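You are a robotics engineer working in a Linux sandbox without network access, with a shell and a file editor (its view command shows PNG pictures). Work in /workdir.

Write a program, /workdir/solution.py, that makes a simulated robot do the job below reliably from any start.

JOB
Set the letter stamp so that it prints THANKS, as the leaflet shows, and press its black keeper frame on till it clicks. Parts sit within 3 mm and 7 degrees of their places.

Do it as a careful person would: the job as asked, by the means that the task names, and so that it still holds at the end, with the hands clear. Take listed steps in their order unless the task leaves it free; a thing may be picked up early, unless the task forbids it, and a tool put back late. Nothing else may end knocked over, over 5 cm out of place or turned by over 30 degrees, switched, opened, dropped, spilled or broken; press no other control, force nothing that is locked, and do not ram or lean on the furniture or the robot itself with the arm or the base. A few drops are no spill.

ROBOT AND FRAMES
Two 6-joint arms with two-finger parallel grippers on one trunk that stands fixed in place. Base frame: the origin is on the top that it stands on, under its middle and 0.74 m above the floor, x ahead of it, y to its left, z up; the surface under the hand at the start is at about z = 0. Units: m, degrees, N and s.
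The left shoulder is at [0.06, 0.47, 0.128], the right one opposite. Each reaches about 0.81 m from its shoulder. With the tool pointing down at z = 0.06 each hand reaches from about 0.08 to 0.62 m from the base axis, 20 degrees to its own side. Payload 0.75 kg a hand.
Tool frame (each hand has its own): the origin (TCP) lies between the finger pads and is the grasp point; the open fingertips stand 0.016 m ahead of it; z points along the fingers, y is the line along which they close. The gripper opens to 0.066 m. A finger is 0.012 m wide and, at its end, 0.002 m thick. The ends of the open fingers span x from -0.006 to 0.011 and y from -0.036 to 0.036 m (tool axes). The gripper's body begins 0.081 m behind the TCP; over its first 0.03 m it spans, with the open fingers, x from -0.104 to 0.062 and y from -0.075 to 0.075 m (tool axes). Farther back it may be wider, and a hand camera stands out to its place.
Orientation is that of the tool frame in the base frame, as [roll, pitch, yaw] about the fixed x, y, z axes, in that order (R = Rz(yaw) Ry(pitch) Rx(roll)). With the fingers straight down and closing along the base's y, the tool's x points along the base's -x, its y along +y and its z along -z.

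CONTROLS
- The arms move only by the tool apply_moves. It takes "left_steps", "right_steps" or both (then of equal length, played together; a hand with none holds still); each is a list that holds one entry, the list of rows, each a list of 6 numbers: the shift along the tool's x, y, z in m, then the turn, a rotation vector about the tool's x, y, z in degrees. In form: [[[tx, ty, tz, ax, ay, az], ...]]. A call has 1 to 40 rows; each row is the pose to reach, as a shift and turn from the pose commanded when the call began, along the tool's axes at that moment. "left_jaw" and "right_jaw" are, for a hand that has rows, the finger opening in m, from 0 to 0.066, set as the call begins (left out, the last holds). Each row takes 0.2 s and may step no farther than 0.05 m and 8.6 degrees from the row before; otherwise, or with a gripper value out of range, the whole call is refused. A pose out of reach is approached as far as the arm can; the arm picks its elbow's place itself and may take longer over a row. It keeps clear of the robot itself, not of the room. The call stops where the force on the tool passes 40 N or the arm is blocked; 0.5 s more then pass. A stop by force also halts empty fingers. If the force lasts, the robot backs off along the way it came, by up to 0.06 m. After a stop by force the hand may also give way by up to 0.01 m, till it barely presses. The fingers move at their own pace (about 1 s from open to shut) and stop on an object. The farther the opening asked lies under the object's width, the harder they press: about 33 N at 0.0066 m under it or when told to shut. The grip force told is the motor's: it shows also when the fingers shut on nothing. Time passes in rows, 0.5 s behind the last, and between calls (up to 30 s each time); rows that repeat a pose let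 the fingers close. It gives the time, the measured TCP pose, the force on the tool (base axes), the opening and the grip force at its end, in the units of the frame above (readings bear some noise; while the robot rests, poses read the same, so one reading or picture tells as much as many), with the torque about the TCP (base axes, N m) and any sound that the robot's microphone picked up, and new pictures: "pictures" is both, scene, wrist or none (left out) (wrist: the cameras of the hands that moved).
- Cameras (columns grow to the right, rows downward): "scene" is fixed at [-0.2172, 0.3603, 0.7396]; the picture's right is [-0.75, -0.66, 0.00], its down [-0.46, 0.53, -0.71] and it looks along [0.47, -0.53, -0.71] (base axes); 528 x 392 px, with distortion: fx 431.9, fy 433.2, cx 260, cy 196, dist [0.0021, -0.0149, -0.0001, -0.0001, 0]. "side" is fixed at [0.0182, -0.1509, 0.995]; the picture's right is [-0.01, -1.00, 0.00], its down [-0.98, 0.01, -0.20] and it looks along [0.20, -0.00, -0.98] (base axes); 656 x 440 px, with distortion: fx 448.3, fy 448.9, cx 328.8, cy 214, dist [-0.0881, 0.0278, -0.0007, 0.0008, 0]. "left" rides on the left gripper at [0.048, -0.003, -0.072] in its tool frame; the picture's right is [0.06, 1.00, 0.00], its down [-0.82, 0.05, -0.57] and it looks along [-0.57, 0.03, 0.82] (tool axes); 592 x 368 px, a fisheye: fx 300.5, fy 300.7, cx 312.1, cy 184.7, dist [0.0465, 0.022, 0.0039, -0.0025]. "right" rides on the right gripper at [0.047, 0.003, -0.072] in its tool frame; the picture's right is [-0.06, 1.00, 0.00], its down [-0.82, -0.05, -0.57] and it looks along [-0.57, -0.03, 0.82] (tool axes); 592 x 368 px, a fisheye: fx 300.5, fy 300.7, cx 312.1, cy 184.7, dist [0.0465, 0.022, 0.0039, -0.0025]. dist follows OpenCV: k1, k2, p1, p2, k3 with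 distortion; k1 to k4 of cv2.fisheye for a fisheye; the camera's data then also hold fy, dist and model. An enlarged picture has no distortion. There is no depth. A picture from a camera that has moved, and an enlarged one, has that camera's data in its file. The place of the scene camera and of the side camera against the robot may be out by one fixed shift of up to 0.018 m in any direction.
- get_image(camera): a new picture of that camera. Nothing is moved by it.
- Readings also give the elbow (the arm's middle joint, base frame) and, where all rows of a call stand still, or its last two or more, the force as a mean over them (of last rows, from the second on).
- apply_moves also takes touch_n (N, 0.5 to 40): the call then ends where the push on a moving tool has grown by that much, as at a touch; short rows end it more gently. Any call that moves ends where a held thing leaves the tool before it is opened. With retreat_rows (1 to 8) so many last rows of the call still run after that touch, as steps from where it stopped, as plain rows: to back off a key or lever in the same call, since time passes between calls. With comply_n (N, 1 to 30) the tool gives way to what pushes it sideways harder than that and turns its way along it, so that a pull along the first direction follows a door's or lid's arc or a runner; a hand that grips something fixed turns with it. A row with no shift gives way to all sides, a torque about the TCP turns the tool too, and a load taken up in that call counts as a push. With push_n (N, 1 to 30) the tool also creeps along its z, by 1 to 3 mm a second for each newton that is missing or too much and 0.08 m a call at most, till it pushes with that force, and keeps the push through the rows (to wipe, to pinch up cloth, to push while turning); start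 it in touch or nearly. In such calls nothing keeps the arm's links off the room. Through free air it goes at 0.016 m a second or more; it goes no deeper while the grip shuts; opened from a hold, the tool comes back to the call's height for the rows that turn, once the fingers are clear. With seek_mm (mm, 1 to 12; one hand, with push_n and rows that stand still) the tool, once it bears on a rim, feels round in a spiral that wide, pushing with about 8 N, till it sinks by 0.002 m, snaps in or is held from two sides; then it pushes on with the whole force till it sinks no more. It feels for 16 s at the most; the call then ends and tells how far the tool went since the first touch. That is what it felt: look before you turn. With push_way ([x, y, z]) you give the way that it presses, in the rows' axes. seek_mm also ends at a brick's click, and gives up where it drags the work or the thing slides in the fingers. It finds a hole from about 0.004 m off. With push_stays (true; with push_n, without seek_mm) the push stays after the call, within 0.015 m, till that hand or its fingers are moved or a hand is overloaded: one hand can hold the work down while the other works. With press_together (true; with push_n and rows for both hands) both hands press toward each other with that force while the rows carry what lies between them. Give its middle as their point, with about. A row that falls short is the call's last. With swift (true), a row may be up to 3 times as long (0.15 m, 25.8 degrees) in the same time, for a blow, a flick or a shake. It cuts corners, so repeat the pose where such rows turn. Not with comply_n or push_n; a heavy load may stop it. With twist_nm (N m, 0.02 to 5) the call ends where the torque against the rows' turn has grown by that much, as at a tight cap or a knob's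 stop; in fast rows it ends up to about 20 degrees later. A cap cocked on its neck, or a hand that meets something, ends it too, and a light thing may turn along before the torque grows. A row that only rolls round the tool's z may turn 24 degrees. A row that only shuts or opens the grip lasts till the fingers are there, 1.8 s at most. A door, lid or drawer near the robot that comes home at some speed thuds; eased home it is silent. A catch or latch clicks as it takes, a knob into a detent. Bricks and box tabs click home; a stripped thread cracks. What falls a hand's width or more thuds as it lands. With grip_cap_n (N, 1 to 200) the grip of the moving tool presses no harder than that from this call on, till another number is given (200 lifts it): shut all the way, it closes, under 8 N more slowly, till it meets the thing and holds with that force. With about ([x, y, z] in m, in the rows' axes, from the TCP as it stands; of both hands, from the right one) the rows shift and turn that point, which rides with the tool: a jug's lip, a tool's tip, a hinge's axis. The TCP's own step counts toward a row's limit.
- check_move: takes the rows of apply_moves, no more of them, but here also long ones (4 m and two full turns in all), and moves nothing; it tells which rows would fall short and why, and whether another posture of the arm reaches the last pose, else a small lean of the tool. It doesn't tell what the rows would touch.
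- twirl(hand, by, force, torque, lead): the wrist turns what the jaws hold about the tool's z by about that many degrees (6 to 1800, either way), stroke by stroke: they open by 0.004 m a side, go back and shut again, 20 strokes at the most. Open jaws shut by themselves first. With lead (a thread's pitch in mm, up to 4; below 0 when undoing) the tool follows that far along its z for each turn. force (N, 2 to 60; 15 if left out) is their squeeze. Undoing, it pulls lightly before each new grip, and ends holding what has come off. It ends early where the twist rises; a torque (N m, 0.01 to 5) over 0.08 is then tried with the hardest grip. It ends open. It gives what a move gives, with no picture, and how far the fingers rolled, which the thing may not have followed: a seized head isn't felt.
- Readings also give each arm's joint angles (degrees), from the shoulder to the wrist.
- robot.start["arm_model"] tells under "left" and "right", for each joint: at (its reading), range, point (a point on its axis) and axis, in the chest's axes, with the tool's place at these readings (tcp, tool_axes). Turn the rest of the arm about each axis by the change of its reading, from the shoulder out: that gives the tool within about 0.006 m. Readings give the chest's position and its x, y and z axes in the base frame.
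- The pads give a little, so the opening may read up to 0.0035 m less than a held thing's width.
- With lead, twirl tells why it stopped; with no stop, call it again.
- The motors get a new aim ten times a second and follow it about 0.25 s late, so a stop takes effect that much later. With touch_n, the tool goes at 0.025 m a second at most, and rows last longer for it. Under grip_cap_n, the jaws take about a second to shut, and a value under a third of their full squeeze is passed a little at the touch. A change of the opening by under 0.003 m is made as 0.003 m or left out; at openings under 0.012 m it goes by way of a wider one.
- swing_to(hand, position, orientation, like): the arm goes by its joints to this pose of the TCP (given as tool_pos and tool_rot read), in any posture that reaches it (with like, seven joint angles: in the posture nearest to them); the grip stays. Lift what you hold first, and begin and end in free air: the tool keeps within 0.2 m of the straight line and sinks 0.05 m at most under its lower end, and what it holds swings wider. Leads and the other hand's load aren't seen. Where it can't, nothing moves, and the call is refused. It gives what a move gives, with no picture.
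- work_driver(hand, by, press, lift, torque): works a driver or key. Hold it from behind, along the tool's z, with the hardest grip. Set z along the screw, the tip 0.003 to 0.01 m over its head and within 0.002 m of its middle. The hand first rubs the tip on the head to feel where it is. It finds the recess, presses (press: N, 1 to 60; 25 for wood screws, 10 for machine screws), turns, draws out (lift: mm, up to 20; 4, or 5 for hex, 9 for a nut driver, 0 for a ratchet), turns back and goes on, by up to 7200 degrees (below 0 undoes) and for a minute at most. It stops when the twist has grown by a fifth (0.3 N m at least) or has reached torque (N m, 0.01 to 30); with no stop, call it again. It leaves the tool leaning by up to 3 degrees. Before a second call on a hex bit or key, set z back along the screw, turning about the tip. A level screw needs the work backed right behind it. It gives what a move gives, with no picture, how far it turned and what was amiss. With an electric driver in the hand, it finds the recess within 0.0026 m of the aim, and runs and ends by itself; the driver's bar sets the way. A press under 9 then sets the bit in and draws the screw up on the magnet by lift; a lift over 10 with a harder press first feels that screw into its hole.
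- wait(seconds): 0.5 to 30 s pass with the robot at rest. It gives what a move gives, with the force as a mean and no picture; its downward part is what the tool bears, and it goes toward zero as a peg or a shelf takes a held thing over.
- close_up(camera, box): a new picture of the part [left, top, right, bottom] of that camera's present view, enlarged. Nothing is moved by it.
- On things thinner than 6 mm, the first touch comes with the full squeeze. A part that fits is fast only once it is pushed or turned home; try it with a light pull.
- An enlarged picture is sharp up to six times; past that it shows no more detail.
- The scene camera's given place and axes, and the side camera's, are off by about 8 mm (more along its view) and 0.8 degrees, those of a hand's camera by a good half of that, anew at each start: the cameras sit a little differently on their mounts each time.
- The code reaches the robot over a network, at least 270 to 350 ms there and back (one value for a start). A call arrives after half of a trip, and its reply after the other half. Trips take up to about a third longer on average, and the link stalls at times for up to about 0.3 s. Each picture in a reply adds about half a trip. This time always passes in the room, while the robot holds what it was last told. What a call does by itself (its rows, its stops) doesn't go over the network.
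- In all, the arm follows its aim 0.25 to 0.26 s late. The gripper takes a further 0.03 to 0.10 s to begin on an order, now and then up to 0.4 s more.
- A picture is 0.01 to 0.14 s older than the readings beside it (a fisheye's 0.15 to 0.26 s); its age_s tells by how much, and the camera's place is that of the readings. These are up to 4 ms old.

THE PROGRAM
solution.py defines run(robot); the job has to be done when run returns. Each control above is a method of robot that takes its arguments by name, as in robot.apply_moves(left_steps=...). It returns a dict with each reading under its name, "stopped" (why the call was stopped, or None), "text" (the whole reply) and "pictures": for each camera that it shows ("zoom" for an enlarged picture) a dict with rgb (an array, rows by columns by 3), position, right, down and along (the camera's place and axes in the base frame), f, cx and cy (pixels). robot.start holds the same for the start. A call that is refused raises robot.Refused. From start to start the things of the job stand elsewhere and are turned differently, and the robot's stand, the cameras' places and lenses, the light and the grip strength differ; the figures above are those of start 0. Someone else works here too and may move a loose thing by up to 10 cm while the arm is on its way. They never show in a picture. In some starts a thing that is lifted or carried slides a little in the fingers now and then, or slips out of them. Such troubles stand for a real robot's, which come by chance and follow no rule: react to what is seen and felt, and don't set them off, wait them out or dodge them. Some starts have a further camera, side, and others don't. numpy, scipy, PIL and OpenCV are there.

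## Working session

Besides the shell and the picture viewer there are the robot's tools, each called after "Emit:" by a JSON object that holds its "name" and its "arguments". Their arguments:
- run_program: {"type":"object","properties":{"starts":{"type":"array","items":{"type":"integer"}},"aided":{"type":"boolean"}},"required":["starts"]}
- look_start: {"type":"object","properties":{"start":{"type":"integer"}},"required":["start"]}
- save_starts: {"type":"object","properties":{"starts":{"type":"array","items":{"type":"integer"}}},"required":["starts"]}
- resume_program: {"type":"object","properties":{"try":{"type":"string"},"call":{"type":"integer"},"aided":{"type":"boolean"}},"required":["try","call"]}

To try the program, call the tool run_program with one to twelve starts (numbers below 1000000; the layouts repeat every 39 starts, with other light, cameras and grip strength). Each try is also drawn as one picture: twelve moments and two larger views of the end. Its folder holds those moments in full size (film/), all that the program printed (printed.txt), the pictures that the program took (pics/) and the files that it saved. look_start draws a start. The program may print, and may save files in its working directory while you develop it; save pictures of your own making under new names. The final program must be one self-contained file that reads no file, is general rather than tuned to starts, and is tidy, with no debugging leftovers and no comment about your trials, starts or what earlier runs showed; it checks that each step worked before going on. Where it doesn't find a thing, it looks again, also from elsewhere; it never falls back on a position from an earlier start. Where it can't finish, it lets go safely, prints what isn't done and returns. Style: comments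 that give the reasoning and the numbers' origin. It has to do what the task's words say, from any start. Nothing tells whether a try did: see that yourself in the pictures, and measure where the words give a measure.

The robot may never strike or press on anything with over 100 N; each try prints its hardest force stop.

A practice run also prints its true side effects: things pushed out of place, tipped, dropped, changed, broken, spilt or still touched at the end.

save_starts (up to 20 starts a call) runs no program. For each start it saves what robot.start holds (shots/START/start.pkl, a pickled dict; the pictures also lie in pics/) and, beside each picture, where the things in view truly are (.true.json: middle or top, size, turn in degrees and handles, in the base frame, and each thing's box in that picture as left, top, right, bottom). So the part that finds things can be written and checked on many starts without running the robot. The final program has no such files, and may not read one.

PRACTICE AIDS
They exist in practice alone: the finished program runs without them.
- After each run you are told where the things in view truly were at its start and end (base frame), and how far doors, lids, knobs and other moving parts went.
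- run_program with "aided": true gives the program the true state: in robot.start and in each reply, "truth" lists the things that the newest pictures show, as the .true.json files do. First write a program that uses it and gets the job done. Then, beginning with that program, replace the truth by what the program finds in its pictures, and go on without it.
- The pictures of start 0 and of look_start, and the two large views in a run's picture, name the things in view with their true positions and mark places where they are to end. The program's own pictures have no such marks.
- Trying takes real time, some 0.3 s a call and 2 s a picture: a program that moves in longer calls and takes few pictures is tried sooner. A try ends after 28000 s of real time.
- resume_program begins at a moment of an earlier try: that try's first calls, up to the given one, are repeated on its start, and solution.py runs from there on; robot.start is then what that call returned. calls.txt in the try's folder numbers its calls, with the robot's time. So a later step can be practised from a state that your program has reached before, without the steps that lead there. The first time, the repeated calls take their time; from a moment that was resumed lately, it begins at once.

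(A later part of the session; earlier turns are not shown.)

```bash
cd /workdir && wc -l src/* && cat src/10_geom.py src/20_shapes.py
```

```text
  120 src/10_geom.py
  142 src/20_shapes.py
  150 src/30_sight.py
  135 src/40_belief.py
  168 src/50_search.py
  118 src/60_room.py
  132 src/65_arm.py
   77 src/68_plan.py
  279 src/70_job.py
 1321 total
from collections import namedtuple
from functools import lru_cache

import cv2
import numpy as np
from scipy.spatial import ConvexHull
from scipy.spatial.transform import Rotation

MM = 1e-3
DEG = np.pi / 180
HANDS = ("right", "left")


# ---------------------------------------------------------------- poses (4 x 4)

def pose(x=0.0, y=0.0, z=0.0, yaw=0.0, pitch=0.0, roll=0.0):
    """A shift, then Rz(yaw) Ry(pitch) Rx(roll); metres and radians."""
    cy, sy, cp, sp, cr, sr = np.cos(yaw), np.sin(yaw), np.cos(pitch), np.sin(pitch), np.cos(roll), np.sin(roll)
    return np.array([[cy * cp, cy * sp * sr - sy * cr, cy * sp * cr + sy * sr, x],
                     [sy * cp, sy * sp * sr + cy * cr, sy * sp * cr - cy * sr, y],
                     [-sp, cp * sr, cp * cr, z],
                     [0.0, 0.0, 0.0, 1.0]])


def inverse(T):
    out = np.eye(4)
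    out[:3, :3] = T[:3, :3].T
    out[:3, 3] = -T[:3, :3].T @ T[:3, 3]
    return out


def apply(T, points):
    return np.asarray(points) @ T[:3, :3].T + T[:3, 3]


def from_twist(v):
    """The pose with shift v[:3] and rotation vector v[3:]."""
    T = np.eye(4)
    T[:3, :3] = cv2.Rodrigues(np.array(v[3:], float))[0]
    T[:3, 3] = v[:3]
    return T


def to_twist(T):
    return np.r_[T[:3, 3], Rotation.from_matrix(T[:3, :3]).as_rotvec()]


def raised(T, dz):
    return pose(z=dz) @ T


def at_height(T, z):
    return raised(T, z - T[2, 3])


def yaw_of(T):
    return np.arctan2(T[1, 0], T[0, 0])


def lean_of(T):
    """Angle between the pose's z axis and the vertical, either way up."""
    return np.arccos(min(1.0, abs(T[2, 2])))


def norm(v):
    return np.linalg.norm(v, axis=-1)


DOWN = pose(pitch=np.pi)      # fingers down, the hand camera looking along +x


# ---------------------------------------------------------------- the arms

# Link lengths and ranges as robot.start["arm_model"] gives them. Joints are counted
# here in one sense for both arms: base, shoulder, elbow, forearm roll, wrist, hand roll.
SHOULDER = {"left": np.array([0.06, 0.47, 0.128]), "right": np.array([0.06, -0.47, 0.128])}
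UPPER_ARM, ELBOW_OFFSET, FOREARM, HAND = 0.3, 0.0596, 0.3, 0.2
# The ranges less a margin for the friction lead. The elbow also stays clear of the
# stretched arm (11 degrees), where a millimetre of reach takes degrees of bend.
JOINT_MIN = np.array([-170, -100, 27, -80, 15, -171]) * DEG
JOINT_MAX = np.array([170, 66, 170, 80, 122, 171]) * DEG


def tool_pose(hand, q):
    upper = pose(*SHOULDER[hand], q[0], q[1])
    fore = upper @ pose(ELBOW_OFFSET, 0, UPPER_ARM, 0, q[2])
    return fore @ pose(0, 0, FOREARM, q[3], q[4]) @ pose(0, 0, HAND, q[5])


def joints_for(hand, T, least_bend=0.0):
    """Elbow-up joints for a tool pose; the arm is stretched toward one out of reach."""
    wrist = T[:3, 3] - HAND * T[:3, 2] - SHOULDER[hand]
    link, kink = np.hypot(UPPER_ARM, ELBOW_OFFSET), np.arctan2(ELBOW_OFFSET, UPPER_ARM)
    bend = np.arccos(np.clip((wrist @ wrist - link ** 2 - FOREARM ** 2) / (2 * link * FOREARM), -1, np.cos(least_bend)))
    base = np.arctan2(wrist[1], wrist[0])
    shoulder = (np.arctan2(np.hypot(wrist[0], wrist[1]), wrist[2]) - kink
                - np.arctan2(FOREARM * np.sin(bend), link + FOREARM * np.cos(bend)))
    M = pose(yaw=base, pitch=shoulder + bend + kink)[:3, :3].T @ T[:3, :3]
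    return np.array([base, shoulder, bend + kink, np.arctan2(M[1, 2], M[0, 2]),
                     np.arccos(np.clip(M[2, 2], -1, 1)), np.arctan2(M[2, 1], -M[2, 0])])


def path_between(hand, start, goal, step=0.025, turn=5 * DEG):
    """Tool poses from start to goal. The tool goes on an arc round the shoulder (a straight
    line over short ways) and turns as the joints do, so the hand roll never passes its end."""
    q0, q1 = joints_for(hand, start), joints_for(hand, goal)
    ends = np.array([start[:3, 3], goal[:3, 3]]) - SHOULDER[hand]
    polar = np.c_[np.arctan2(ends[:, 1], ends[:, 0]), norm(ends[:, :2]), ends[:, 2]]
    change = polar[1] - polar[0]
    length = norm(change * [polar[:, 1].max(), 1, 1])
    dq = q1 - q0
    swing = abs(dq[0] - dq[5]) + abs(dq[3]) + abs(dq[1] + dq[2] + dq[4])
    count = int(np.ceil(max(length / step, swing / turn, abs(dq[5]) / (1.5 * turn), 1)))
    poses = []
    for share in np.arange(1, count + 1) / count:
        angle, radius, height = polar[0] + share * change
        T = tool_pose(hand, q0 + share * dq)
        T[:3, 3] = SHOULDER[hand] + [radius * np.cos(angle), radius * np.sin(angle), height]
        poses.append(T)
    return poses


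# ---------------------------------------------------------------- shapes (given in millimetres)

class Shape:
    """A thing in its own frame: points along its edges, and convex solids that hide what is behind."""

    def __init__(self):
        self.edges = np.zeros((0, 11))      # point, way along, way outward, contrast, faint
        self.solids = []                    # the planes of each
        self.corners = []                   # and its corners

    def line(self, start, end, outward, contrast=0, gap=3.0, faint=False):
        """contrast is 1 where the thing is brighter than what lies outward, -1 if darker, 0 if either.
        A faint top edge shows only against the background, not against the thing's own side."""
        start, way = np.array(start, float), np.subtract(end, start)
        count = max(2, int(round(norm(way) / gap)))
        points = (start + (np.arange(count)[:, None] + 0.5) / count * way) * MM
        rest = np.r_[way / norm(way), np.divide(outward, norm(outward)), contrast, faint]
        self.edges = np.vstack([self.edges, np.c_[points, np.tile(rest, (count, 1))]])

    def rim(self, x, length, width, z, corner=0.5, hole=False, **kind):
        """A level rectangle round (x, 0), without its rounded corners."""
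        a, b, out = length / 2, width / 2, -1 if hole else 1
        for s in (-1, 1):
            self.line((x - a + corner, s * b, z), (x + a - corner, s * b, z), (0, s * out, 0), **kind)
            self.line((x + s * a, corner - b, z), (x + s * a, b - corner, z), (s * out, 0, 0), **kind)

    def solid(self, corners):
        corners = np.array(corners) * MM
        planes = np.unique(ConvexHull(corners).equations.round(7), axis=0)
        self.solids.append(planes + [0, 0, 0, 0.05 * MM])      # a hair smaller, so its own edges show
        self.corners.append(corners)

    def box(self, x, y, length, width, bottom, top):
        self.solid([(x + a * length / 2, y + b * width / 2, z) for a in (-1, 1) for b in (-1, 1) for z in (bottom, top)])


# All sizes were measured in enlarged pictures. A block's letter has its top toward +y.
PLATE_TOP, BLOCK_TOP = 28.4 * MM, 30 * MM
MOUNT_TOP, POCKET_DEPTH, PIN_TOP = 25 * MM, 9 * MM, 31 * MM
KEEPER_REST, KEEPER_THICKNESS = 12 * MM, 6 * MM
POCKETS = np.array([55, 33, 11, -11, -33, -55])


def block_shape():
    shape = Shape()
    shape.rim(0, 14, 18, 28.2, gap=1.5)
    shape.rim(0, 18, 22, 9, gap=2, faint=True)
    shape.rim(0, 18, 22, 2.6, gap=2)
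    for a in (-1, 1):
        for b in (-1, 1):
            shape.line((9 * a, 11 * b, 3), (9 * a, 11 * b, 8.6), (a, b, 0), gap=2)
    shape.box(0, 0, 18, 22, 2.6, 9)
    shape.box(0, 0, 15, 19, 0, 27.6)
    shape.box(0, 0, 14, 18, 27.6, 28.2)
    return shape


@lru_cache(maxsize=None)
def mount_shape(letters=""):
    """The mount with some letters set. Their plates are all that shows of it through the keeper's windows."""
    shape = Shape()
    for letter in letters:
        x = POCKETS[WORD.index(letter)]
        shape.rim(x, 14, 18, 44.2, contrast=1, gap=2)
        shape.box(x, 0, 15, 19, 25, 43.6)
    shape.rim(0, 166, 42, 25, contrast=1, corner=6, gap=4)
    shape.rim(0, 166, 42, 0, corner=6, gap=8)
    for x in POCKETS:
        shape.rim(x, 18.6, 22.6, 25, contrast=1, hole=True)
    shape.box(0, 0, 166, 42, 0, 25)
    return shape


def keeper_shape():
    shape = Shape()
    for z in (0, 6):
        shape.rim(0, 166, 42, z, corner=6, gap=5, faint=z > 0)
        for x in POCKETS:
            shape.rim(x, 17, 21, z, hole=True, gap=4, faint=z > 0)
    for s in (-1, 1):
        shape.box(0, s * 15.75, 166, 10.5, 0, 6)
        shape.box(s * 73.25, 0, 19.5, 42, 0, 6)
    for x in POCKETS[1:] + 11:
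        shape.box(x, 0, 5, 42, 0, 6)
    return shape


BLOCK, MOUNT, KEEPER = block_shape(), mount_shape(), keeper_shape()


def shape_of(name):
    """The things are named "mount", "keeper" and by their letters."""
    return {"mount": MOUNT, "keeper": KEEPER}.get(name, BLOCK)


# The letters as seen from above, that is mirrored: strokes 2.4 mm wide within 10.8 x 14 mm.
STROKES = {
    "T": [[(-5, 5.8), (5, 5.8)], [(0, 6), (0, -7)]],
    "H": [[(-4, 7), (-4, -7)], [(4, 7), (4, -7)], [(-4, 0), (4, 0)]],
    "A": [[(-4.2, -7), (0, 7), (4.2, -7)], [(-2.8, -2.8), (2.8, -2.8)]],
    "N": [[(-4.1, 7), (-4.1, -7), (4.1, 7), (4.1, -7)]],
    "K": [[(4, 7), (4, -7)], [(3, -0.5), (-4.2, 7)], [(1, 1.3), (-4.1, -7)]],
    "S": [[(-3, 4), (-1.6, 5.3), (0.2, 5.8), (2.4, 5.2), (3.8, 3), (3.2, 1.2), (1.7, 0.3), (-1.7, -0.3),
           (-3.2, -1.2), (-3.8, -3), (-2.4, -5.2), (-0.2, -5.8), (1.6, -5.3), (3, -4)]],
    "E": [[(-4.5, 5.8), (4, 5.8), (4, -5.8), (-4.5, -5.8)], [(4, 0), (-3, 0)]],
    "Y": [[(-4.1, 7), (0, -0.5), (4.1, 7)], [(0, 0), (0, -7)]],
}
WORD = "THANKS"               # in the leaflet's order; the first goes into the first of POCKETS
SAME_UPSIDE_DOWN = "HNS"


@lru_cache(maxsize=None)
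def fingers_shape(opening):
    """Both fingers in the tool's frame at an opening in millimetres, as the hand cameras show them."""
    shape = Shape()
    for s in (-1, 1):
        def at(x, y, z):
            return np.array([x, s * (opening / 2 + y), z])
        back, front = at(9.4, 2.2, 15.5), at(-0.3, 0, 15.5)
        shape.line(back, at(16.9, 17.5, -21), (1, 0.5 * s, 0.5), contrast=-1)
        shape.line(front, at(-19.8, 5.4, -39), (-1, -s, 0), contrast=-1, gap=4)
        shape.line(at(6.5, 0, 15.5), at(0.7, 0, 15.5), (0, -s, 0.5), contrast=-1, gap=1)
        shape.solid([at(x, y, 15.4) for x in (-0.2, 9.3) for y in (0.1, 2.1)]
                    + [at(x, y, -60) for x, y in ((-27, 7.6), (-27, 33), (24, 7.6), (24, 33))])
        shape.solid([at(x, y, z) for x, z in ((0, -30), (15, -31), (24, -41), (36, -70), (-27, -70)) for y in (5, 35)])
    return shape


def camera_in_tool(hand):
    """A hand camera's nominal pose in its tool's frame."""
    s = 1 if hand == "right" else -1
    along = np.array([-0.574, -0.0345 * s, 0.818])
    down = np.cross(along, [-0.06 * s, 0.998, 0])
    axes = np.array([np.cross(down, along), down, along])
    T = pose(47.5 * MM, 2.5 * s * MM, -71.5 * MM)
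    T[:3, :3] = (axes / norm(axes)[:, None]).T
    return T


CAMERA = {hand: camera_in_tool(hand) for hand in HANDS}
```

```bash
cd /workdir && cat src/30_sight.py src/40_belief.py
```

```text
# ---------------------------------------------------------------- fitting a shape to a picture

class View:
    """A picture of a hand camera. Plain pictures are fisheye and enlarged ones pinhole;
    both have the camera's own axes: x right, y down, z along."""

    def __init__(self, hand, picture, joints, width, held=()):
        self.hand, self.lens, self.joints, self.width, self.held = hand, picture, joints, width, list(held)
        self.rgb = picture["rgb"].astype(np.float32)
        self.smooth = cv2.GaussianBlur(self.rgb, (0, 0), 0.8)

    def project(self, points):
        lens, depth = self.lens, np.maximum(points[..., 2], 1e-4)
        scale = 1 / depth
        if lens.get("model") == "fisheye":
            off = np.maximum(norm(points[..., :2]), 1e-9)
            angle = np.arctan2(off, depth)
            scale = angle * np.polyval(np.r_[lens["dist"][::-1], 1], angle ** 2) / off
        return points[..., :2] * scale[..., None] * [lens["f"], lens.get("fy", lens["f"])] + [lens["cx"], lens["cy"]]

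    def contains(self, pixels, margin=1):
        return ((pixels > margin) & (pixels < np.array(self.rgb.shape[1::-1]) - 1 - margin)).all(-1)

    def sample(self, image, pixels):
        return cv2.remap(image, pixels.astype(np.float32), None, cv2.INTER_LINEAR, borderMode=cv2.BORDER_REPLICATE)


def hidden(points, scene):
    """Which points (camera frame) lie behind a solid of the scene, a list of (shape, pose)."""
    out = np.zeros(len(points), bool)
    for shape, T in scene:
        eye = inverse(T)[:3, 3]
        rays = points @ T[:3, :3]
        for planes in shape.solids:
            rate = planes[:, :3] @ rays.T
            share = -(planes[:, :3] @ eye + planes[:, 3])[:, None] / np.where(rate == 0, 1e-12, rate)
            enters = np.where(rate < 0, share, 0).max(0)
            leaves = np.where(rate < 0, 1, share).min(0)
            out |= enters < np.minimum(leaves, 1)
    return out


class Outline:
    """The edges of a shape that show in a view when it has the pose T in the camera's frame."""

    def __init__(self, view, shape, T, scene):
        points, along, outward = (shape.edges[:, k:k + 3] for k in (0, 3, 6))
        here = apply(T, points)
        pixels = view.project(here)
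        shown = view.contains(pixels, 4) & ~hidden(here, [(shape, T)])
        shown &= (shape.edges[:, 10] == 0) | (((inverse(T)[:3, 3] - points) * outward).sum(1) < 0)
        for way in (-1, 1):      # an edge right beside another thing's outline would be mistaken for it
            shown &= ~hidden(apply(T, points + way * 0.8 * MM * (outward + along)), scene)
        points, along, outward, here = points[shown], along[shown], outward[shown], here[shown]
        self.view, self.pixels, self.contrast = view, pixels[shown], shape.edges[shown, 9]
        # How a point's picture moves as the point moves along the shape's axes.
        flow = np.stack([view.project(here + 1e-5 * axis) - self.pixels for axis in T[:3, :3].T], -1) / 1e-5
        self.along = np.einsum("nij,nj->ni", flow, along)
        self.along /= norm(self.along)[:, None] + 1e-9
        self.across = self.along[:, ::-1] * [1, -1]
        gain = np.einsum("ni,nij->nj", self.across, flow)
        side = np.where((gain * outward).sum(1) < 0, -1, 1)[:, None]
        self.across, gain = self.across * side, gain * side
        self.slope = np.c_[gain, np.cross(points, gain)]      # pixels outward for a twist of the shape
        self.scale = view.lens["f"] / norm(T[:3, 3])          # pixels a metre

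    def strengths(self, reach):
        """Colour change a pixel across each edge, every half pixel from -reach to reach."""
        steps = np.arange(-2 * reach - 1, 2 * reach + 2)[None, :, None] / 2
        line = self.pixels[:, None] + steps * self.across[:, None]
        colours = np.mean([self.view.sample(self.view.smooth, line + k * self.along[:, None]) for k in (-2, 0, 2)], 0)
        change = colours[:, 2:] - colours[:, :-2]
        return norm(change) * (self.contrast[:, None] * change.sum(2) <= 0)

    def offsets(self, reach):
        """How far outward the picture's edge lies from each predicted one; nan where there is none."""
        strength = self.strengths(reach)
        steps = np.arange(-2 * reach, 2 * reach + 1) / 2
        peak = np.zeros_like(strength)
        peak[:, 1:-1] = (strength[:, 1:-1] >= np.maximum(strength[:, :-2], strength[:, 2:])) * strength[:, 1:-1]
        best = np.clip((np.sqrt(peak) * np.exp(-0.5 * (steps / reach) ** 2)).argmax(1), 1, len(steps) - 2)
        rows = np.arange(len(best))
        before, top, after = (strength[rows, best + k] for k in (-1, 0, 1))
        found = peak[rows, best] > FAINTEST_EDGE
        return np.where(found, steps[best] + 0.25 * (before - after) / np.minimum(before - 2 * top + after, -1e-6), np.nan)


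FAINTEST_EDGE = 2.5      # grey levels a pixel; the grain reaches about 2 after smoothing


def best_guess(outline, spread):
    """The likeliest twist, given its covariance spread and how strong the edges are that it lays the outline on.
    The best of many draws are each refined by ever closer draws round them."""
    root = np.linalg.cholesky(spread + 1e-12 * np.eye(6))
    draws, slope = np.random.default_rng(0).standard_normal((5000, 6)), outline.slope @ root
    reach = int(np.clip(3.5 * norm(slope).max(), 3, 90))
    strength = np.sqrt(np.minimum(outline.strengths(reach), 30))

    def merit(tried, blur):
        table = cv2.GaussianBlur(strength, (0, 0), sigmaX=blur + 0.5, sigmaY=0.01)
        columns = np.clip(np.rint(2 * (tried @ slope.T + reach)).astype(int), 0, 4 * reach)
        return table[np.arange(len(table)), columns].sum(-1) / 3 - (tried ** 2).sum(-1) / 2

    best = 1.3 * draws[np.argsort(-merit(1.3 * draws, reach / 8))[:12]]
    for size, blur in ((0.4, reach / 16), (0.2, reach / 32), (0.08, 0), (0.03, 0)):
        tried = best[:, None] + size * draws[:300]
        best = tried[np.arange(len(best)), merit(tried, blur).argmax(1)]
    return root @ best[merit(best, 0).argmax()]


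Fit = namedtuple("Fit", "pose information pull surprise share count")


def align(view, shape, expected, spread, scene, guess=None):
    """Lay a shape's edges on the picture's. Its pose in the camera's frame is expected with
    the covariance spread; a guess is where a search has just shown it. None if too little shows."""
    T = expected if guess is None else guess
    outline = Outline(view, shape, T, scene)
    if len(outline.pixels) < 12:
        return None
    T = T @ from_twist(best_guess(outline, spread if guess is None else GUESS_SPREAD))
    prior = np.linalg.inv(spread + 1e-12 * np.eye(6))
    for millimetres in (1.2, 0.7, 0.4):
        outline = Outline(view, shape, T, scene)
        if len(outline.pixels) < 12:
            return None
        offsets = outline.offsets(int(np.ceil(1.5 + millimetres * MM * outline.scale)))
        found = np.isfinite(offsets)
        slope, offsets = outline.slope[found], offsets[found]
        noise = np.hypot(0.4, 0.15 * MM * outline.scale)
        away, step = to_twist(inverse(expected) @ T), np.zeros(6)
        for lenience in (3, 2, 1, 1):
            # Neighbouring points share their errors, so each counts for a third.
            weights = 1 / (3 * noise ** 2 + 3 * ((offsets - slope @ step) / lenience) ** 2)
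            information = slope.T @ (slope * weights[:, None])
            step = np.linalg.solve(information + prior, slope.T @ (weights * offsets) - prior @ away)
        T = T @ from_twist(step)
    away = to_twist(inverse(expected) @ T)
    count = int((abs(offsets - slope @ step) < 2 * noise).sum())
    return Fit(T, information, prior @ away, away @ prior @ away, count / len(found), count)


def spread_of(shift, height, tilt, turn):
    """Covariance of a twist from its standard deviations, in millimetres and degrees."""
    return np.diag(np.array([shift * MM, shift * MM, height * MM, tilt * DEG, tilt * DEG, turn * DEG]) ** 2)


GUESS_SPREAD = spread_of(1.5, 0, 0, 2.5)


# ---------------------------------------------------------------- what the robot believes

class Belief:
    """A Kalman filter over each arm's joint errors, each hand camera's seat and each thing's pose.

    The hands truly lie degrees off their readings. Every sighting of a thing that stands level on
    the table tells how far, so the filter calibrates the arms while it tracks the things."""

    JOINT_ERROR = np.array([1, 1, 1, 3, 3, 3]) * DEG      # before any sighting; mostly in the wrist
    DRIFT = 0.12 * DEG                                    # its change over a radian of travel
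    CAMERA_ERROR = spread_of(3, 5, 0.35, 0.35)
    TOO_SURPRISING = 40                                   # chi-square of 6 degrees of freedom

    def __init__(self):
        self.slots, self.things, self.joints, self.widths = {}, {}, {}, {}
        self.state, self.spread = np.zeros(0), np.zeros((0, 0))
        self.start_over()

    def start_over(self):
        """Forget all things and all certainty, but keep the arms' errors as the best guess."""
        self.things, errors = {}, self.state.copy()
        for hand in HANDS:
            self.restart(hand, np.diag(self.JOINT_ERROR ** 2))
            self.restart(hand + " camera", self.CAMERA_ERROR)
        self.state[:len(errors)] = errors

    def restart(self, name, spread):
        if name not in self.slots:
            self.slots[name] = slice(len(self.state), len(self.state) + 6)
            self.state, self.spread = np.pad(self.state, (0, 6)), np.pad(self.spread, (0, 6))
        slot = self.slots[name]
        self.state[slot], self.spread[slot], self.spread[:, slot] = 0, 0, 0
        self.spread[slot, slot] = spread

    def loosen(self, name, spread):
        self.spread[self.slots[name], self.slots[name]] += spread

    def place(self, name, T, spread, carrier=None):
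        """Put a thing at the pose T (base frame), from now on riding with a hand or another thing."""
        self.things[name] = (carrier, inverse(self.pose(carrier)) @ T)
        self.restart(name, spread)

    def carrier(self, name):
        return self.things[name][0] if name in self.things else None

    def moved(self, hand, joints, width):
        travel = abs(joints - self.joints.get(hand, joints)).sum()
        self.joints[hand], self.widths[hand] = joints, width
        known = np.diag(self.spread)[self.slots[hand]] < self.JOINT_ERROR ** 2
        self.loosen(hand, np.diag(known * (self.DRIFT ** 2 * travel + (0.02 * DEG) ** 2)))

    def joint_errors(self, hand):
        return self.state[self.slots[hand]]

    def pose(self, name, view=None, state=None):
        """The pose in the base frame of a hand's tool, a camera or a thing; now, or as in a view."""
        if name is None:
            return np.eye(4)
        own = (self.state if state is None else state)[self.slots[name]]
        if name in HANDS:
            return tool_pose(name, (view.joints if view and view.hand == name else self.joints[name]) + own)
        hand = name.split()[0]
        carrier, seat = self.things.get(name) or (hand, CAMERA[hand])
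        return self.pose(carrier, view, state) @ seat @ from_twist(own)

    def camera(self, view, state=None):
        return self.pose(view.hand + " camera", view, state)

    def seen_from(self, view, name, state=None):
        return inverse(self.camera(view, state)) @ self.pose(name, view, state)

    def miss(self, view, name, seen, state):
        """The twist from a pose in a view to where a state has the thing, and its change with the state."""
        def twist(state):
            return to_twist(inverse(seen) @ self.seen_from(view, name, state))
        involved, link = {view.hand, view.hand + " camera"}, name
        while link is not None:
            involved.add(link)
            link = self.carrier(link)
        miss, slopes = twist(state), np.zeros((6, len(state)))
        for link in involved:
            for k in range(len(state))[self.slots[link]]:
                nudged = state.copy()
                nudged[k] += 1e-6
                slopes[:, k] = (twist(nudged) - miss) / 1e-6
        return miss, slopes

    def shape(self, name, view):
        if name == "mount":
            return mount_shape("".join(letter for letter in WORD if self.carrier(letter) == name))
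        return fingers_shape(round(view.width / MM, 1)) if name in HANDS else shape_of(name)

    def scene(self, view, name):
        """The fingers and the things near the named one, which may hide parts of it."""
        here = self.pose(name, view)[:3, 3]
        near = [n for n in self.things if norm(self.pose(n, view)[:3, 3] - here) < 0.15]
        others = [n for n in near if n != name and not (name == "mount" and n in WORD and self.carrier(n) == name)]
        fingers = [(self.shape(view.hand, view), self.seen_from(view, view.hand))]
        return [] if name in HANDS else fingers + [(shape_of(n), self.seen_from(view, n)) for n in others]

    def fit(self, view, name, guess=None):
        """Fit a thing (or, by a hand's name, its fingers) in a view; guess is in the camera's frame."""
        expected = self.seen_from(view, name)
        slopes = self.miss(view, name, expected, self.state)[1]
        return align(view, self.shape(name, view), expected, slopes @ self.spread @ slopes.T, self.scene(view, name), guess)

    def bearing(self, view, name, seen):
        """What a letter spotted from afar (camera's frame) tells: the ray to its face and, roughly, its turn."""
        face = np.array([0, 0, BLOCK_TOP - MM])
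        ray = face - inverse(seen)[:3, 3]
        sideways = np.linalg.svd(ray[None])[2][1:] / (0.5 * MM + 0.002 * norm(ray))
        rows = np.vstack([np.c_[sideways, np.cross(face, sideways)], np.eye(6)[5] / (5 * DEG)])
        miss, slopes = self.miss(view, name, seen, self.state)
        prior = np.linalg.inv(slopes @ self.spread @ slopes.T + 1e-12 * np.eye(6))
        left = np.linalg.solve(prior + rows.T @ rows, prior @ miss)
        return Fit(seen, rows.T @ rows, np.zeros(6), miss @ prior @ (miss - left), 1.0, 0)

    def absorb(self, view, name, fit):
        state, unit = self.state, np.eye(len(self.state))
        for _ in range(3):      # relinearised, as the first corrections are several degrees
            miss, slopes = self.miss(view, name, fit.pose, state)
            miss = miss - slopes @ (state - self.state)
            spread = np.linalg.solve(unit + self.spread @ slopes.T @ fit.information @ slopes, self.spread)
            state = self.state + spread @ slopes.T @ (fit.pull - fit.information @ miss)
        self.state, self.spread = state, (spread + spread.T) / 2

    def observe(self, view, name, guess=None, least=0.6):
        """Fit a thing in a view and, if at least that share of its edges agrees, believe it."""
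        fit = self.fit(view, name, guess)
        if fit is None or fit.share < least or fit.surprise > self.TOO_SURPRISING:
            return False
        self.absorb(view, name, fit)
        return True
```

```bash
cd /workdir && cat src/50_search.py src/60_room.py
```

```text
# ---------------------------------------------------------------- searching pictures from above

class Plan:
    """A level grid in the base frame; rows run along y and columns along x."""

    def __init__(self, low, high, cell):
        self.low, self.cell = np.array(low, float), cell
        self.grid = np.stack(np.meshgrid(*(np.arange(a, b, cell) for a, b in zip(low, high))), -1)

    def index(self, places):
        cells = np.rint((np.asarray(places)[..., :2] - self.low) / self.cell).astype(int)
        return np.clip(cells[..., 1], 0, self.grid.shape[0] - 1), np.clip(cells[..., 0], 0, self.grid.shape[1] - 1)

    def look(self, belief, view, z):
        """A view laid on the plane at height z, and how steeply (a cosine, 0 if unseen) it sees each cell."""
        camera = belief.camera(view)
        points = apply(inverse(camera), np.dstack([self.grid, np.full(self.grid.shape[:2], z)]))
        pixels = view.project(points)
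        steepness = (camera[2, 3] - z) / norm(points) * view.contains(pixels) * (points[..., 2] > 0.01)
        return view.sample(view.smooth, pixels), steepness * (view.sample(hand_cover(belief, view), pixels) < 0.01)

    def mosaic(self, belief, views, z, feature):
        """feature(image, seen) of the view that sees each cell most steeply, and which cells are seen at all."""
        best, out = np.full(self.grid.shape[:2], 0.5), None
        for view in views:
            image, steepness = self.look(belief, view, z)
            values, steepness = feature(image, steepness > 0.5), cv2.erode(steepness, np.ones((3, 3)))
            out = np.zeros_like(values) if out is None else out
            out[steepness > best] = values[steepness > best]
            best = np.maximum(best, steepness)
        return out, best > 0.5


def hand_cover(belief, view):
    """The part of a picture that the fingers and what they hold cover."""
    cover = np.zeros(view.rgb.shape[:2], np.float32)
    for name in [view.hand] + view.held:
        T = belief.seen_from(view, name)
        for corners in belief.shape(name, view).corners:
            # The lens bends straight edges, so each solid is drawn from a mesh of small triangles.
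            for triangle in ConvexHull(corners).simplices:
                pixels = view.project(apply(T, MESH @ corners[triangle]))
                cv2.fillPoly(cover, [np.rint(np.clip(pixels, -3000, 3000)).astype(np.int32)], 1)
    return cv2.dilate(cover, np.ones((7, 7)))


MESH = np.vstack([np.linspace(a, b, 8) for a, b in zip(np.eye(3), np.roll(np.eye(3), -1, 0))])


def peaks(score, apart, least, most):
    """Rows and columns of a map's highest local peaks."""
    found = np.argwhere((score >= cv2.dilate(score, np.ones((apart, apart)))) & (score > least))
    return found[np.argsort(-score[tuple(found.T)])[:most]]


def letter_bank():
    """Every letter's face at every 5 degrees and a pixel a millimetre, ready for normalised correlation."""
    faces, masks, labels = [], [], []
    for letter, strokes in STROKES.items():
        ink = np.zeros((250, 250), np.uint8)
        cv2.polylines(ink, [np.rint(np.array(s) * 10 + 125).astype(np.int32) for s in strokes], False, 1, 24)
        face, mask = np.full((250, 250), 0.3, np.float32), np.zeros((250, 250), np.float32)
        face[35:215, 55:195], mask[25:225, 45:205] = 1, 1
        face[55:195, 71:179] -= 0.8 * ink[55:195, 71:179]
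        face = cv2.GaussianBlur(face, (0, 0), 8)
        for degrees in range(0, 360, 5):
            turn = cv2.getRotationMatrix2D((124.5, 124.5), -degrees, 1)
            small, inside = (cv2.resize(cv2.warpAffine(image, turn, (250, 250)), (25, 25), interpolation=cv2.INTER_AREA).ravel()
                             for image in (face, mask))
            inside = inside > 0.5
            small = (small - small[inside].mean()) * inside
            faces.append(small / norm(small))
            masks.append(inside)
            labels.append((letter, degrees * DEG))
    return np.array(faces), np.array(masks[:72], np.float32), labels


FACES, FACE_MASKS, FACE_LABELS = letter_bank()


def likenesses(patches):
    """Correlation of flattened patches with each of FACES."""
    variance = patches ** 2 @ FACE_MASKS.T - (patches @ FACE_MASKS.T) ** 2 / FACE_MASKS.sum(1)
    return patches @ FACES.T / np.tile(np.sqrt(np.maximum(variance, 1)), len(STROKES))


def shows_letter(view, T, letter):
    """Whether the block fitted at T (camera's frame) bears that letter, the right way up."""
    face = np.dstack([*np.mgrid[-12:13, -12:13][::-1] * MM, np.full((25, 25), (PLATE_TOP + BLOCK_TOP) / 2)])
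    likeness = likenesses(view.sample(view.smooth, view.project(apply(T, face))).min(2).reshape(1, -1))[0]
    return likeness[FACE_LABELS.index((letter, 0))] > max(likeness.max() - 0.06, 0.4)


def find_letters(belief, view):
    """The upright blocks in a view, as (likeness, letter, pose in the camera's frame), best first."""
    camera = belief.camera(view)
    height = camera[2, 3] - PLATE_TOP
    plan = Plan(camera[:2, 3] - 1.2 * height, camera[:2, 3] + 1.2 * height, MM)
    image, steepness = plan.look(belief, view, (PLATE_TOP + BLOCK_TOP) / 2)
    white = image.min(2)
    usable = cv2.erode((steepness > 0.62).astype(np.uint8), np.ones((17, 17)), borderValue=0)
    usable[:16], usable[-16:], usable[:, :16], usable[:, -16:] = 0, 0, 0, 0
    plates = cv2.morphologyEx(white, cv2.MORPH_CLOSE, np.ones((5, 5)))
    blobs = (cv2.GaussianBlur(plates, (0, 0), 5) - cv2.GaussianBlur(plates, (0, 0), 12)) * usable
    found = []
    for row, column in peaks(blobs, 15, 3, 40):
        patches = np.lib.stride_tricks.sliding_window_view(white[row - 16:row + 17, column - 16:column + 17], (25, 25))
        likeness = likenesses(patches.reshape(81, -1))
        shift, face = np.unravel_index(likeness.argmax(), likeness.shape)
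        letter, yaw = FACE_LABELS[face]
        place = plan.grid[row + shift // 9 - 4, column + shift % 9 - 4]
        found.append((likeness.max(), letter, inverse(camera) @ pose(*place, 0, yaw)))
    return sorted((f for f in found if f[0] > LETTER_LIKENESS), key=lambda f: -f[0])


LETTER_LIKENESS = 0.8      # real faces reach 0.85 and more, the leaflet's slanted drawings stay below


TABLE = Plan((-0.02, -0.5), (0.64, 0.5), 2 * MM)


def tints(image, seen):
    """Colour apart from brightness, counted from the table's, which fills most of a view."""
    shade = np.log(image + 5)
    shade -= shade.mean(2, keepdims=True)
    return shade - np.median(shade[seen], 0)


def edge_ways(image, _):
    """The way across each cell's edge as cosine and sine of twice its angle, so that it is the same
    whichever side is brighter. Its length goes from 0 on the plain table to 1 on any clear edge."""
    shade = np.log(image + 12)
    dx, dy = (cv2.Sobel(shade, -1, *order) / 8 for order in ((1, 0), (0, 1)))
    return np.dstack([(dx ** 2 - dy ** 2).sum(2), (2 * dx * dy).sum(2)]) / ((dx ** 2 + dy ** 2).sum(2)[..., None] + 0.06 ** 2)


def find_bar(belief, views, name):
    """The pose of the mount or the keeper, or None. Both are bars with six openings and bare table
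    round them, unlike their drawings in the leaflet; only the mount is maple."""
    shape, bottom = (MOUNT, 0) if name == "mount" else (KEEPER, KEEPER_REST)
    edges = shape.edges[shape.edges[:, 2] > shape.edges[:, 2].max() - 0.1 * MM]
    ways, tint = (TABLE.mosaic(belief, views, bottom + edges[0, 2], feature)[0] for feature in (edge_ways, tints))
    ways = cv2.split(cv2.GaussianBlur(ways, (0, 0), 0.7))
    yaws, scores = np.arange(0, 180, 3) * DEG, []
    for yaw in yaws:
        groups = []      # the rails' edges and the rungs' edges must both be there
        for group, across in ((abs(edges[:, 3]) > 0.5, yaw + np.pi / 2), (abs(edges[:, 3]) < 0.5, yaw)):
            cells = np.rint(apply(pose(yaw=yaw), edges[group, :3]) / TABLE.cell).astype(int) + 45
            kernel = np.zeros((91, 91), np.float32)
            np.add.at(kernel, (cells[:, 1], cells[:, 0]), 1 / group.sum())
            field = ways[0] * float(np.cos(2 * across)) + ways[1] * float(np.sin(2 * across))
            groups.append(np.maximum(cv2.filter2D(field, -1, kernel, borderType=cv2.BORDER_CONSTANT), 0))
        scores.append(np.sqrt(groups[0] * groups[1]))
    score, which = np.max(scores, 0), np.argmax(scores, 0)
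    for cell in map(tuple, peaks(score, 31, 0.3, 8)):
        T = pose(*TABLE.grid[cell], bottom, yaws[which[cell]])
        rails, beside = (tint[TABLE.index(apply(T, [(x * MM, s * y * MM, 0) for x in range(-70, 71, 5) for s in (-1, 1)]))]
                         for y in (16, 42))
        maple = np.median(rails[:, 0] - rails[:, 2]) > MAPLE
        if np.mean(norm(beside) < NOT_TABLE) > 0.3 and maple == (name == "mount"):
            return T
    return None


NOT_TABLE = 0.12      # the table's own tints stay under 0.08, shadows included; grey things show 0.17 and more
MAPLE = 0.43          # red over blue: 0.6 to 0.7 for the mount and 0.2 to 0.25 for the black keeper


# ---------------------------------------------------------------- what is in the way

LEAFLET_RISE, LEAFLET_TOP = 2.0, 0.27      # it leans back by 27 degrees
TALL_CLUTTER, LOW_CLUTTER = 0.145, 0.032   # the chalkboard's height; and a block's, which is more than a ball's
TRUNK_RADIUS = 0.035


def survey_clutter(belief, views):
    """How high the things that are not part of the job stand over each cell of the table."""
    tint, seen = TABLE.mosaic(belief, views, 0, tints)
    covered = seen & (norm(tint) > NOT_TABLE) & (grown(heights_of(belief, belief.things), 0.016) == 0)
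    covered = cv2.morphologyEx(covered.astype(np.uint8), cv2.MORPH_OPEN, np.ones((5, 5)))
    heights = np.zeros(covered.shape, np.float32)
    # Nothing can be set down on the keeper's cradle or on the robot's flat feet.
    heights[heights_of(belief, ["keeper"]) > 0] = 0.006
    for middle, radius in (((0, 0), 0.06), (SHOULDER["left"][:2], 0.13), (SHOULDER["right"][:2], 0.13)):
        away = norm(TABLE.grid - middle)
        heights[away < radius - 0.015], covered[away < radius + 0.01] = 0.02, 0
    count, labels = cv2.connectedComponents(covered)
    for label in range(1, count):
        part = labels == label
        places = TABLE.grid[part]
        if np.ptp(places[:, 1]) > 0.3:
            rows = np.flatnonzero(part.any(1))
            front = TABLE.grid[rows, part[rows].argmax(1)].astype(np.float32)
            dx, dy, x, y = cv2.fitLine(front, cv2.DIST_WELSCH, 0.003, 1e-4, 1e-3).ravel()
            behind = (TABLE.grid - (x, y)) @ np.array([dy, -dx]) * np.sign(dy)
            beside = (TABLE.grid - (x, y)) @ np.array([dx, dy])
            part = (beside > beside[part].min()) & (beside < beside[part].max())
            heights = np.maximum(heights, np.clip(behind * LEAFLET_RISE, 0, LEAFLET_TOP) * part)
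        else:
            heights[part] = TALL_CLUTTER if len(places) * TABLE.cell ** 2 > 0.045 ** 2 else LOW_CLUTTER
    return grown(heights.astype(np.float32), 0.008)


def grown(heights, margin):
    size = 2 * int(round(margin / TABLE.cell)) + 1
    return cv2.dilate(heights, cv2.getStructuringElement(cv2.MORPH_ELLIPSE, (size, size)))


def heights_of(belief, names):
    heights = np.zeros(TABLE.grid.shape[:2], np.float32)
    solids = [apply(belief.pose(name), corners) for name in names for corners in shape_of(name).corners]
    for corners in sorted(solids, key=lambda c: c[:, 2].max()):
        outline = cv2.convexHull(np.rint((corners[:, :2] - TABLE.low) / TABLE.cell * 8).astype(np.int32))
        cv2.fillConvexPoly(heights, outline, float(corners[:, 2].max()), shift=3)
    return heights


@lru_cache(maxsize=None)
def hand_points(opening):
    """Points over the fingers at an opening, the gripper's body and the wrist, in the tool's frame."""
    points = []
    for back in (0, 6, 12, 18, 26, 36, 50, 70):
        for x in np.linspace(-0.3 - 0.36 * back, 9.5 + 0.2 * back, 4):
            points += [(x, s * (opening / MM / 2 + y), 15.5 - back) for s in (-1, 1) for y in (0.1 * back, 2.2 + 0.42 * back)]
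    points += [(x, y, z) for x in np.linspace(-104, 62, 9) for y in np.linspace(-75, 75, 9) for z in (-81, -111)]
    points += [(x, y, -65) for x in (35, 65) for y in (-22, 0, 22)]      # the camera
    points += [(55 * np.cos(a), 55 * np.sin(a), z) for a in np.arange(12) * 30 * DEG for z in (-150, -200)]
    return np.array(points) * MM


class Obstacles:
    """The clutter and all but some of the job's things, to judge tool poses against."""

    def __init__(self, belief, clutter, without=()):
        self.belief = belief
        standing = [name for name in belief.things if name not in without and belief.carrier(name) not in (*without, *HANDS)]
        self.heights = np.maximum(clutter, heights_of(belief, standing))
        self.near, self.wide = grown(self.heights, 0.002), grown(self.heights, 0.008)

    def gap(self, points, heights):
        return (points[:, 2] - heights[TABLE.index(points)]).min()

    def margins(self, hand, T, points):
        """The room left to each joint's end, the trunk and the wall; 1 or more is comfortable, below 0 impossible."""
        q = joints_for(hand, T) - self.belief.joint_errors(hand)
        joints = np.minimum(q - JOINT_MIN, JOINT_MAX - q) / (np.array([10, 10, 30, 20, 15, 10]) * DEG)
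        # Reaching close in, the upper arm leans back. It would meet the wall beside the robot at 0.29.
        lean_back = np.sin(q[1]) * np.sin(q[0]) * np.sign(SHOULDER[hand][1])
        return np.r_[joints, (norm(points[:, :2]).min() - TRUNK_RADIUS) / 0.03, (0.25 - lean_back) / 0.1]

    def strain(self, hand, T, opening):
        """How awkward a pose near the table is, with the way down to it; infinite if it can't be taken."""
        points, hover = apply(T, hand_points(opening)), at_height(T, max(T[2, 3], TRAVEL_HEIGHT))
        margins = self.margins(hand, T, points)
        if margins.min() < 0 or self.gap(points, self.near) < 0.5 * MM:
            return np.inf
        margins = np.minimum(margins, self.margins(hand, hover, points))
        if margins.min() < 0:
            return np.inf
        # A nearly stretched arm is soft and lands millimetres off, so the elbow counts most.
        cramp = np.maximum(1 - margins, 0) ** 2 @ [1, 1, 8, 1, 1, 1, 1, 1]
        return cramp + (self.gap(points, self.wide) < 0.5 * MM) + (lean_of(T) / (25 * DEG)) ** 2

    def route(self, hand, start, goal, carried):
        """Corners of the lowest clear way between two tool poses, or None. carried: points riding with the tool."""
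        middle = joints_for(hand, start) / 2 + joints_for(hand, goal) / 2
        side = np.sign(SHOULDER[hand][1])
        detour = pose(0.27, 0.15 * side, 0, -side * 57 * DEG - middle[5]) @ DOWN      # free of wall, trunk and leaflet
        lowest = max(TRAVEL_HEIGHT, min(start[2, 3], goal[2, 3]))
        for z in lowest + np.array([0, 0.04, 0.08, 0.13]):
            for via in ([], [detour]):
                corners = [at_height(start, max(z, start[2, 3]))] + [at_height(T, z) for T in via] + [at_height(goal, max(z, goal[2, 3]))]
                way = [T for a, b in zip(corners, corners[1:]) for T in path_between(hand, a, b)]
                if all(self.passable(hand, T, carried) for T in way[:-1]):
                    return corners + [goal]
        return None

    def passable(self, hand, T, carried):
        points = apply(T, carried)
        margins = np.delete(self.margins(hand, T, points), 2)      # an arm at full stretch just passes farther in
        return margins.min() > -0.15 and self.gap(points, self.wide) > 0


TRAVEL_HEIGHT = 0.09      # of the TCP: whatever hangs from it then clears the set stamp by 14 mm
```

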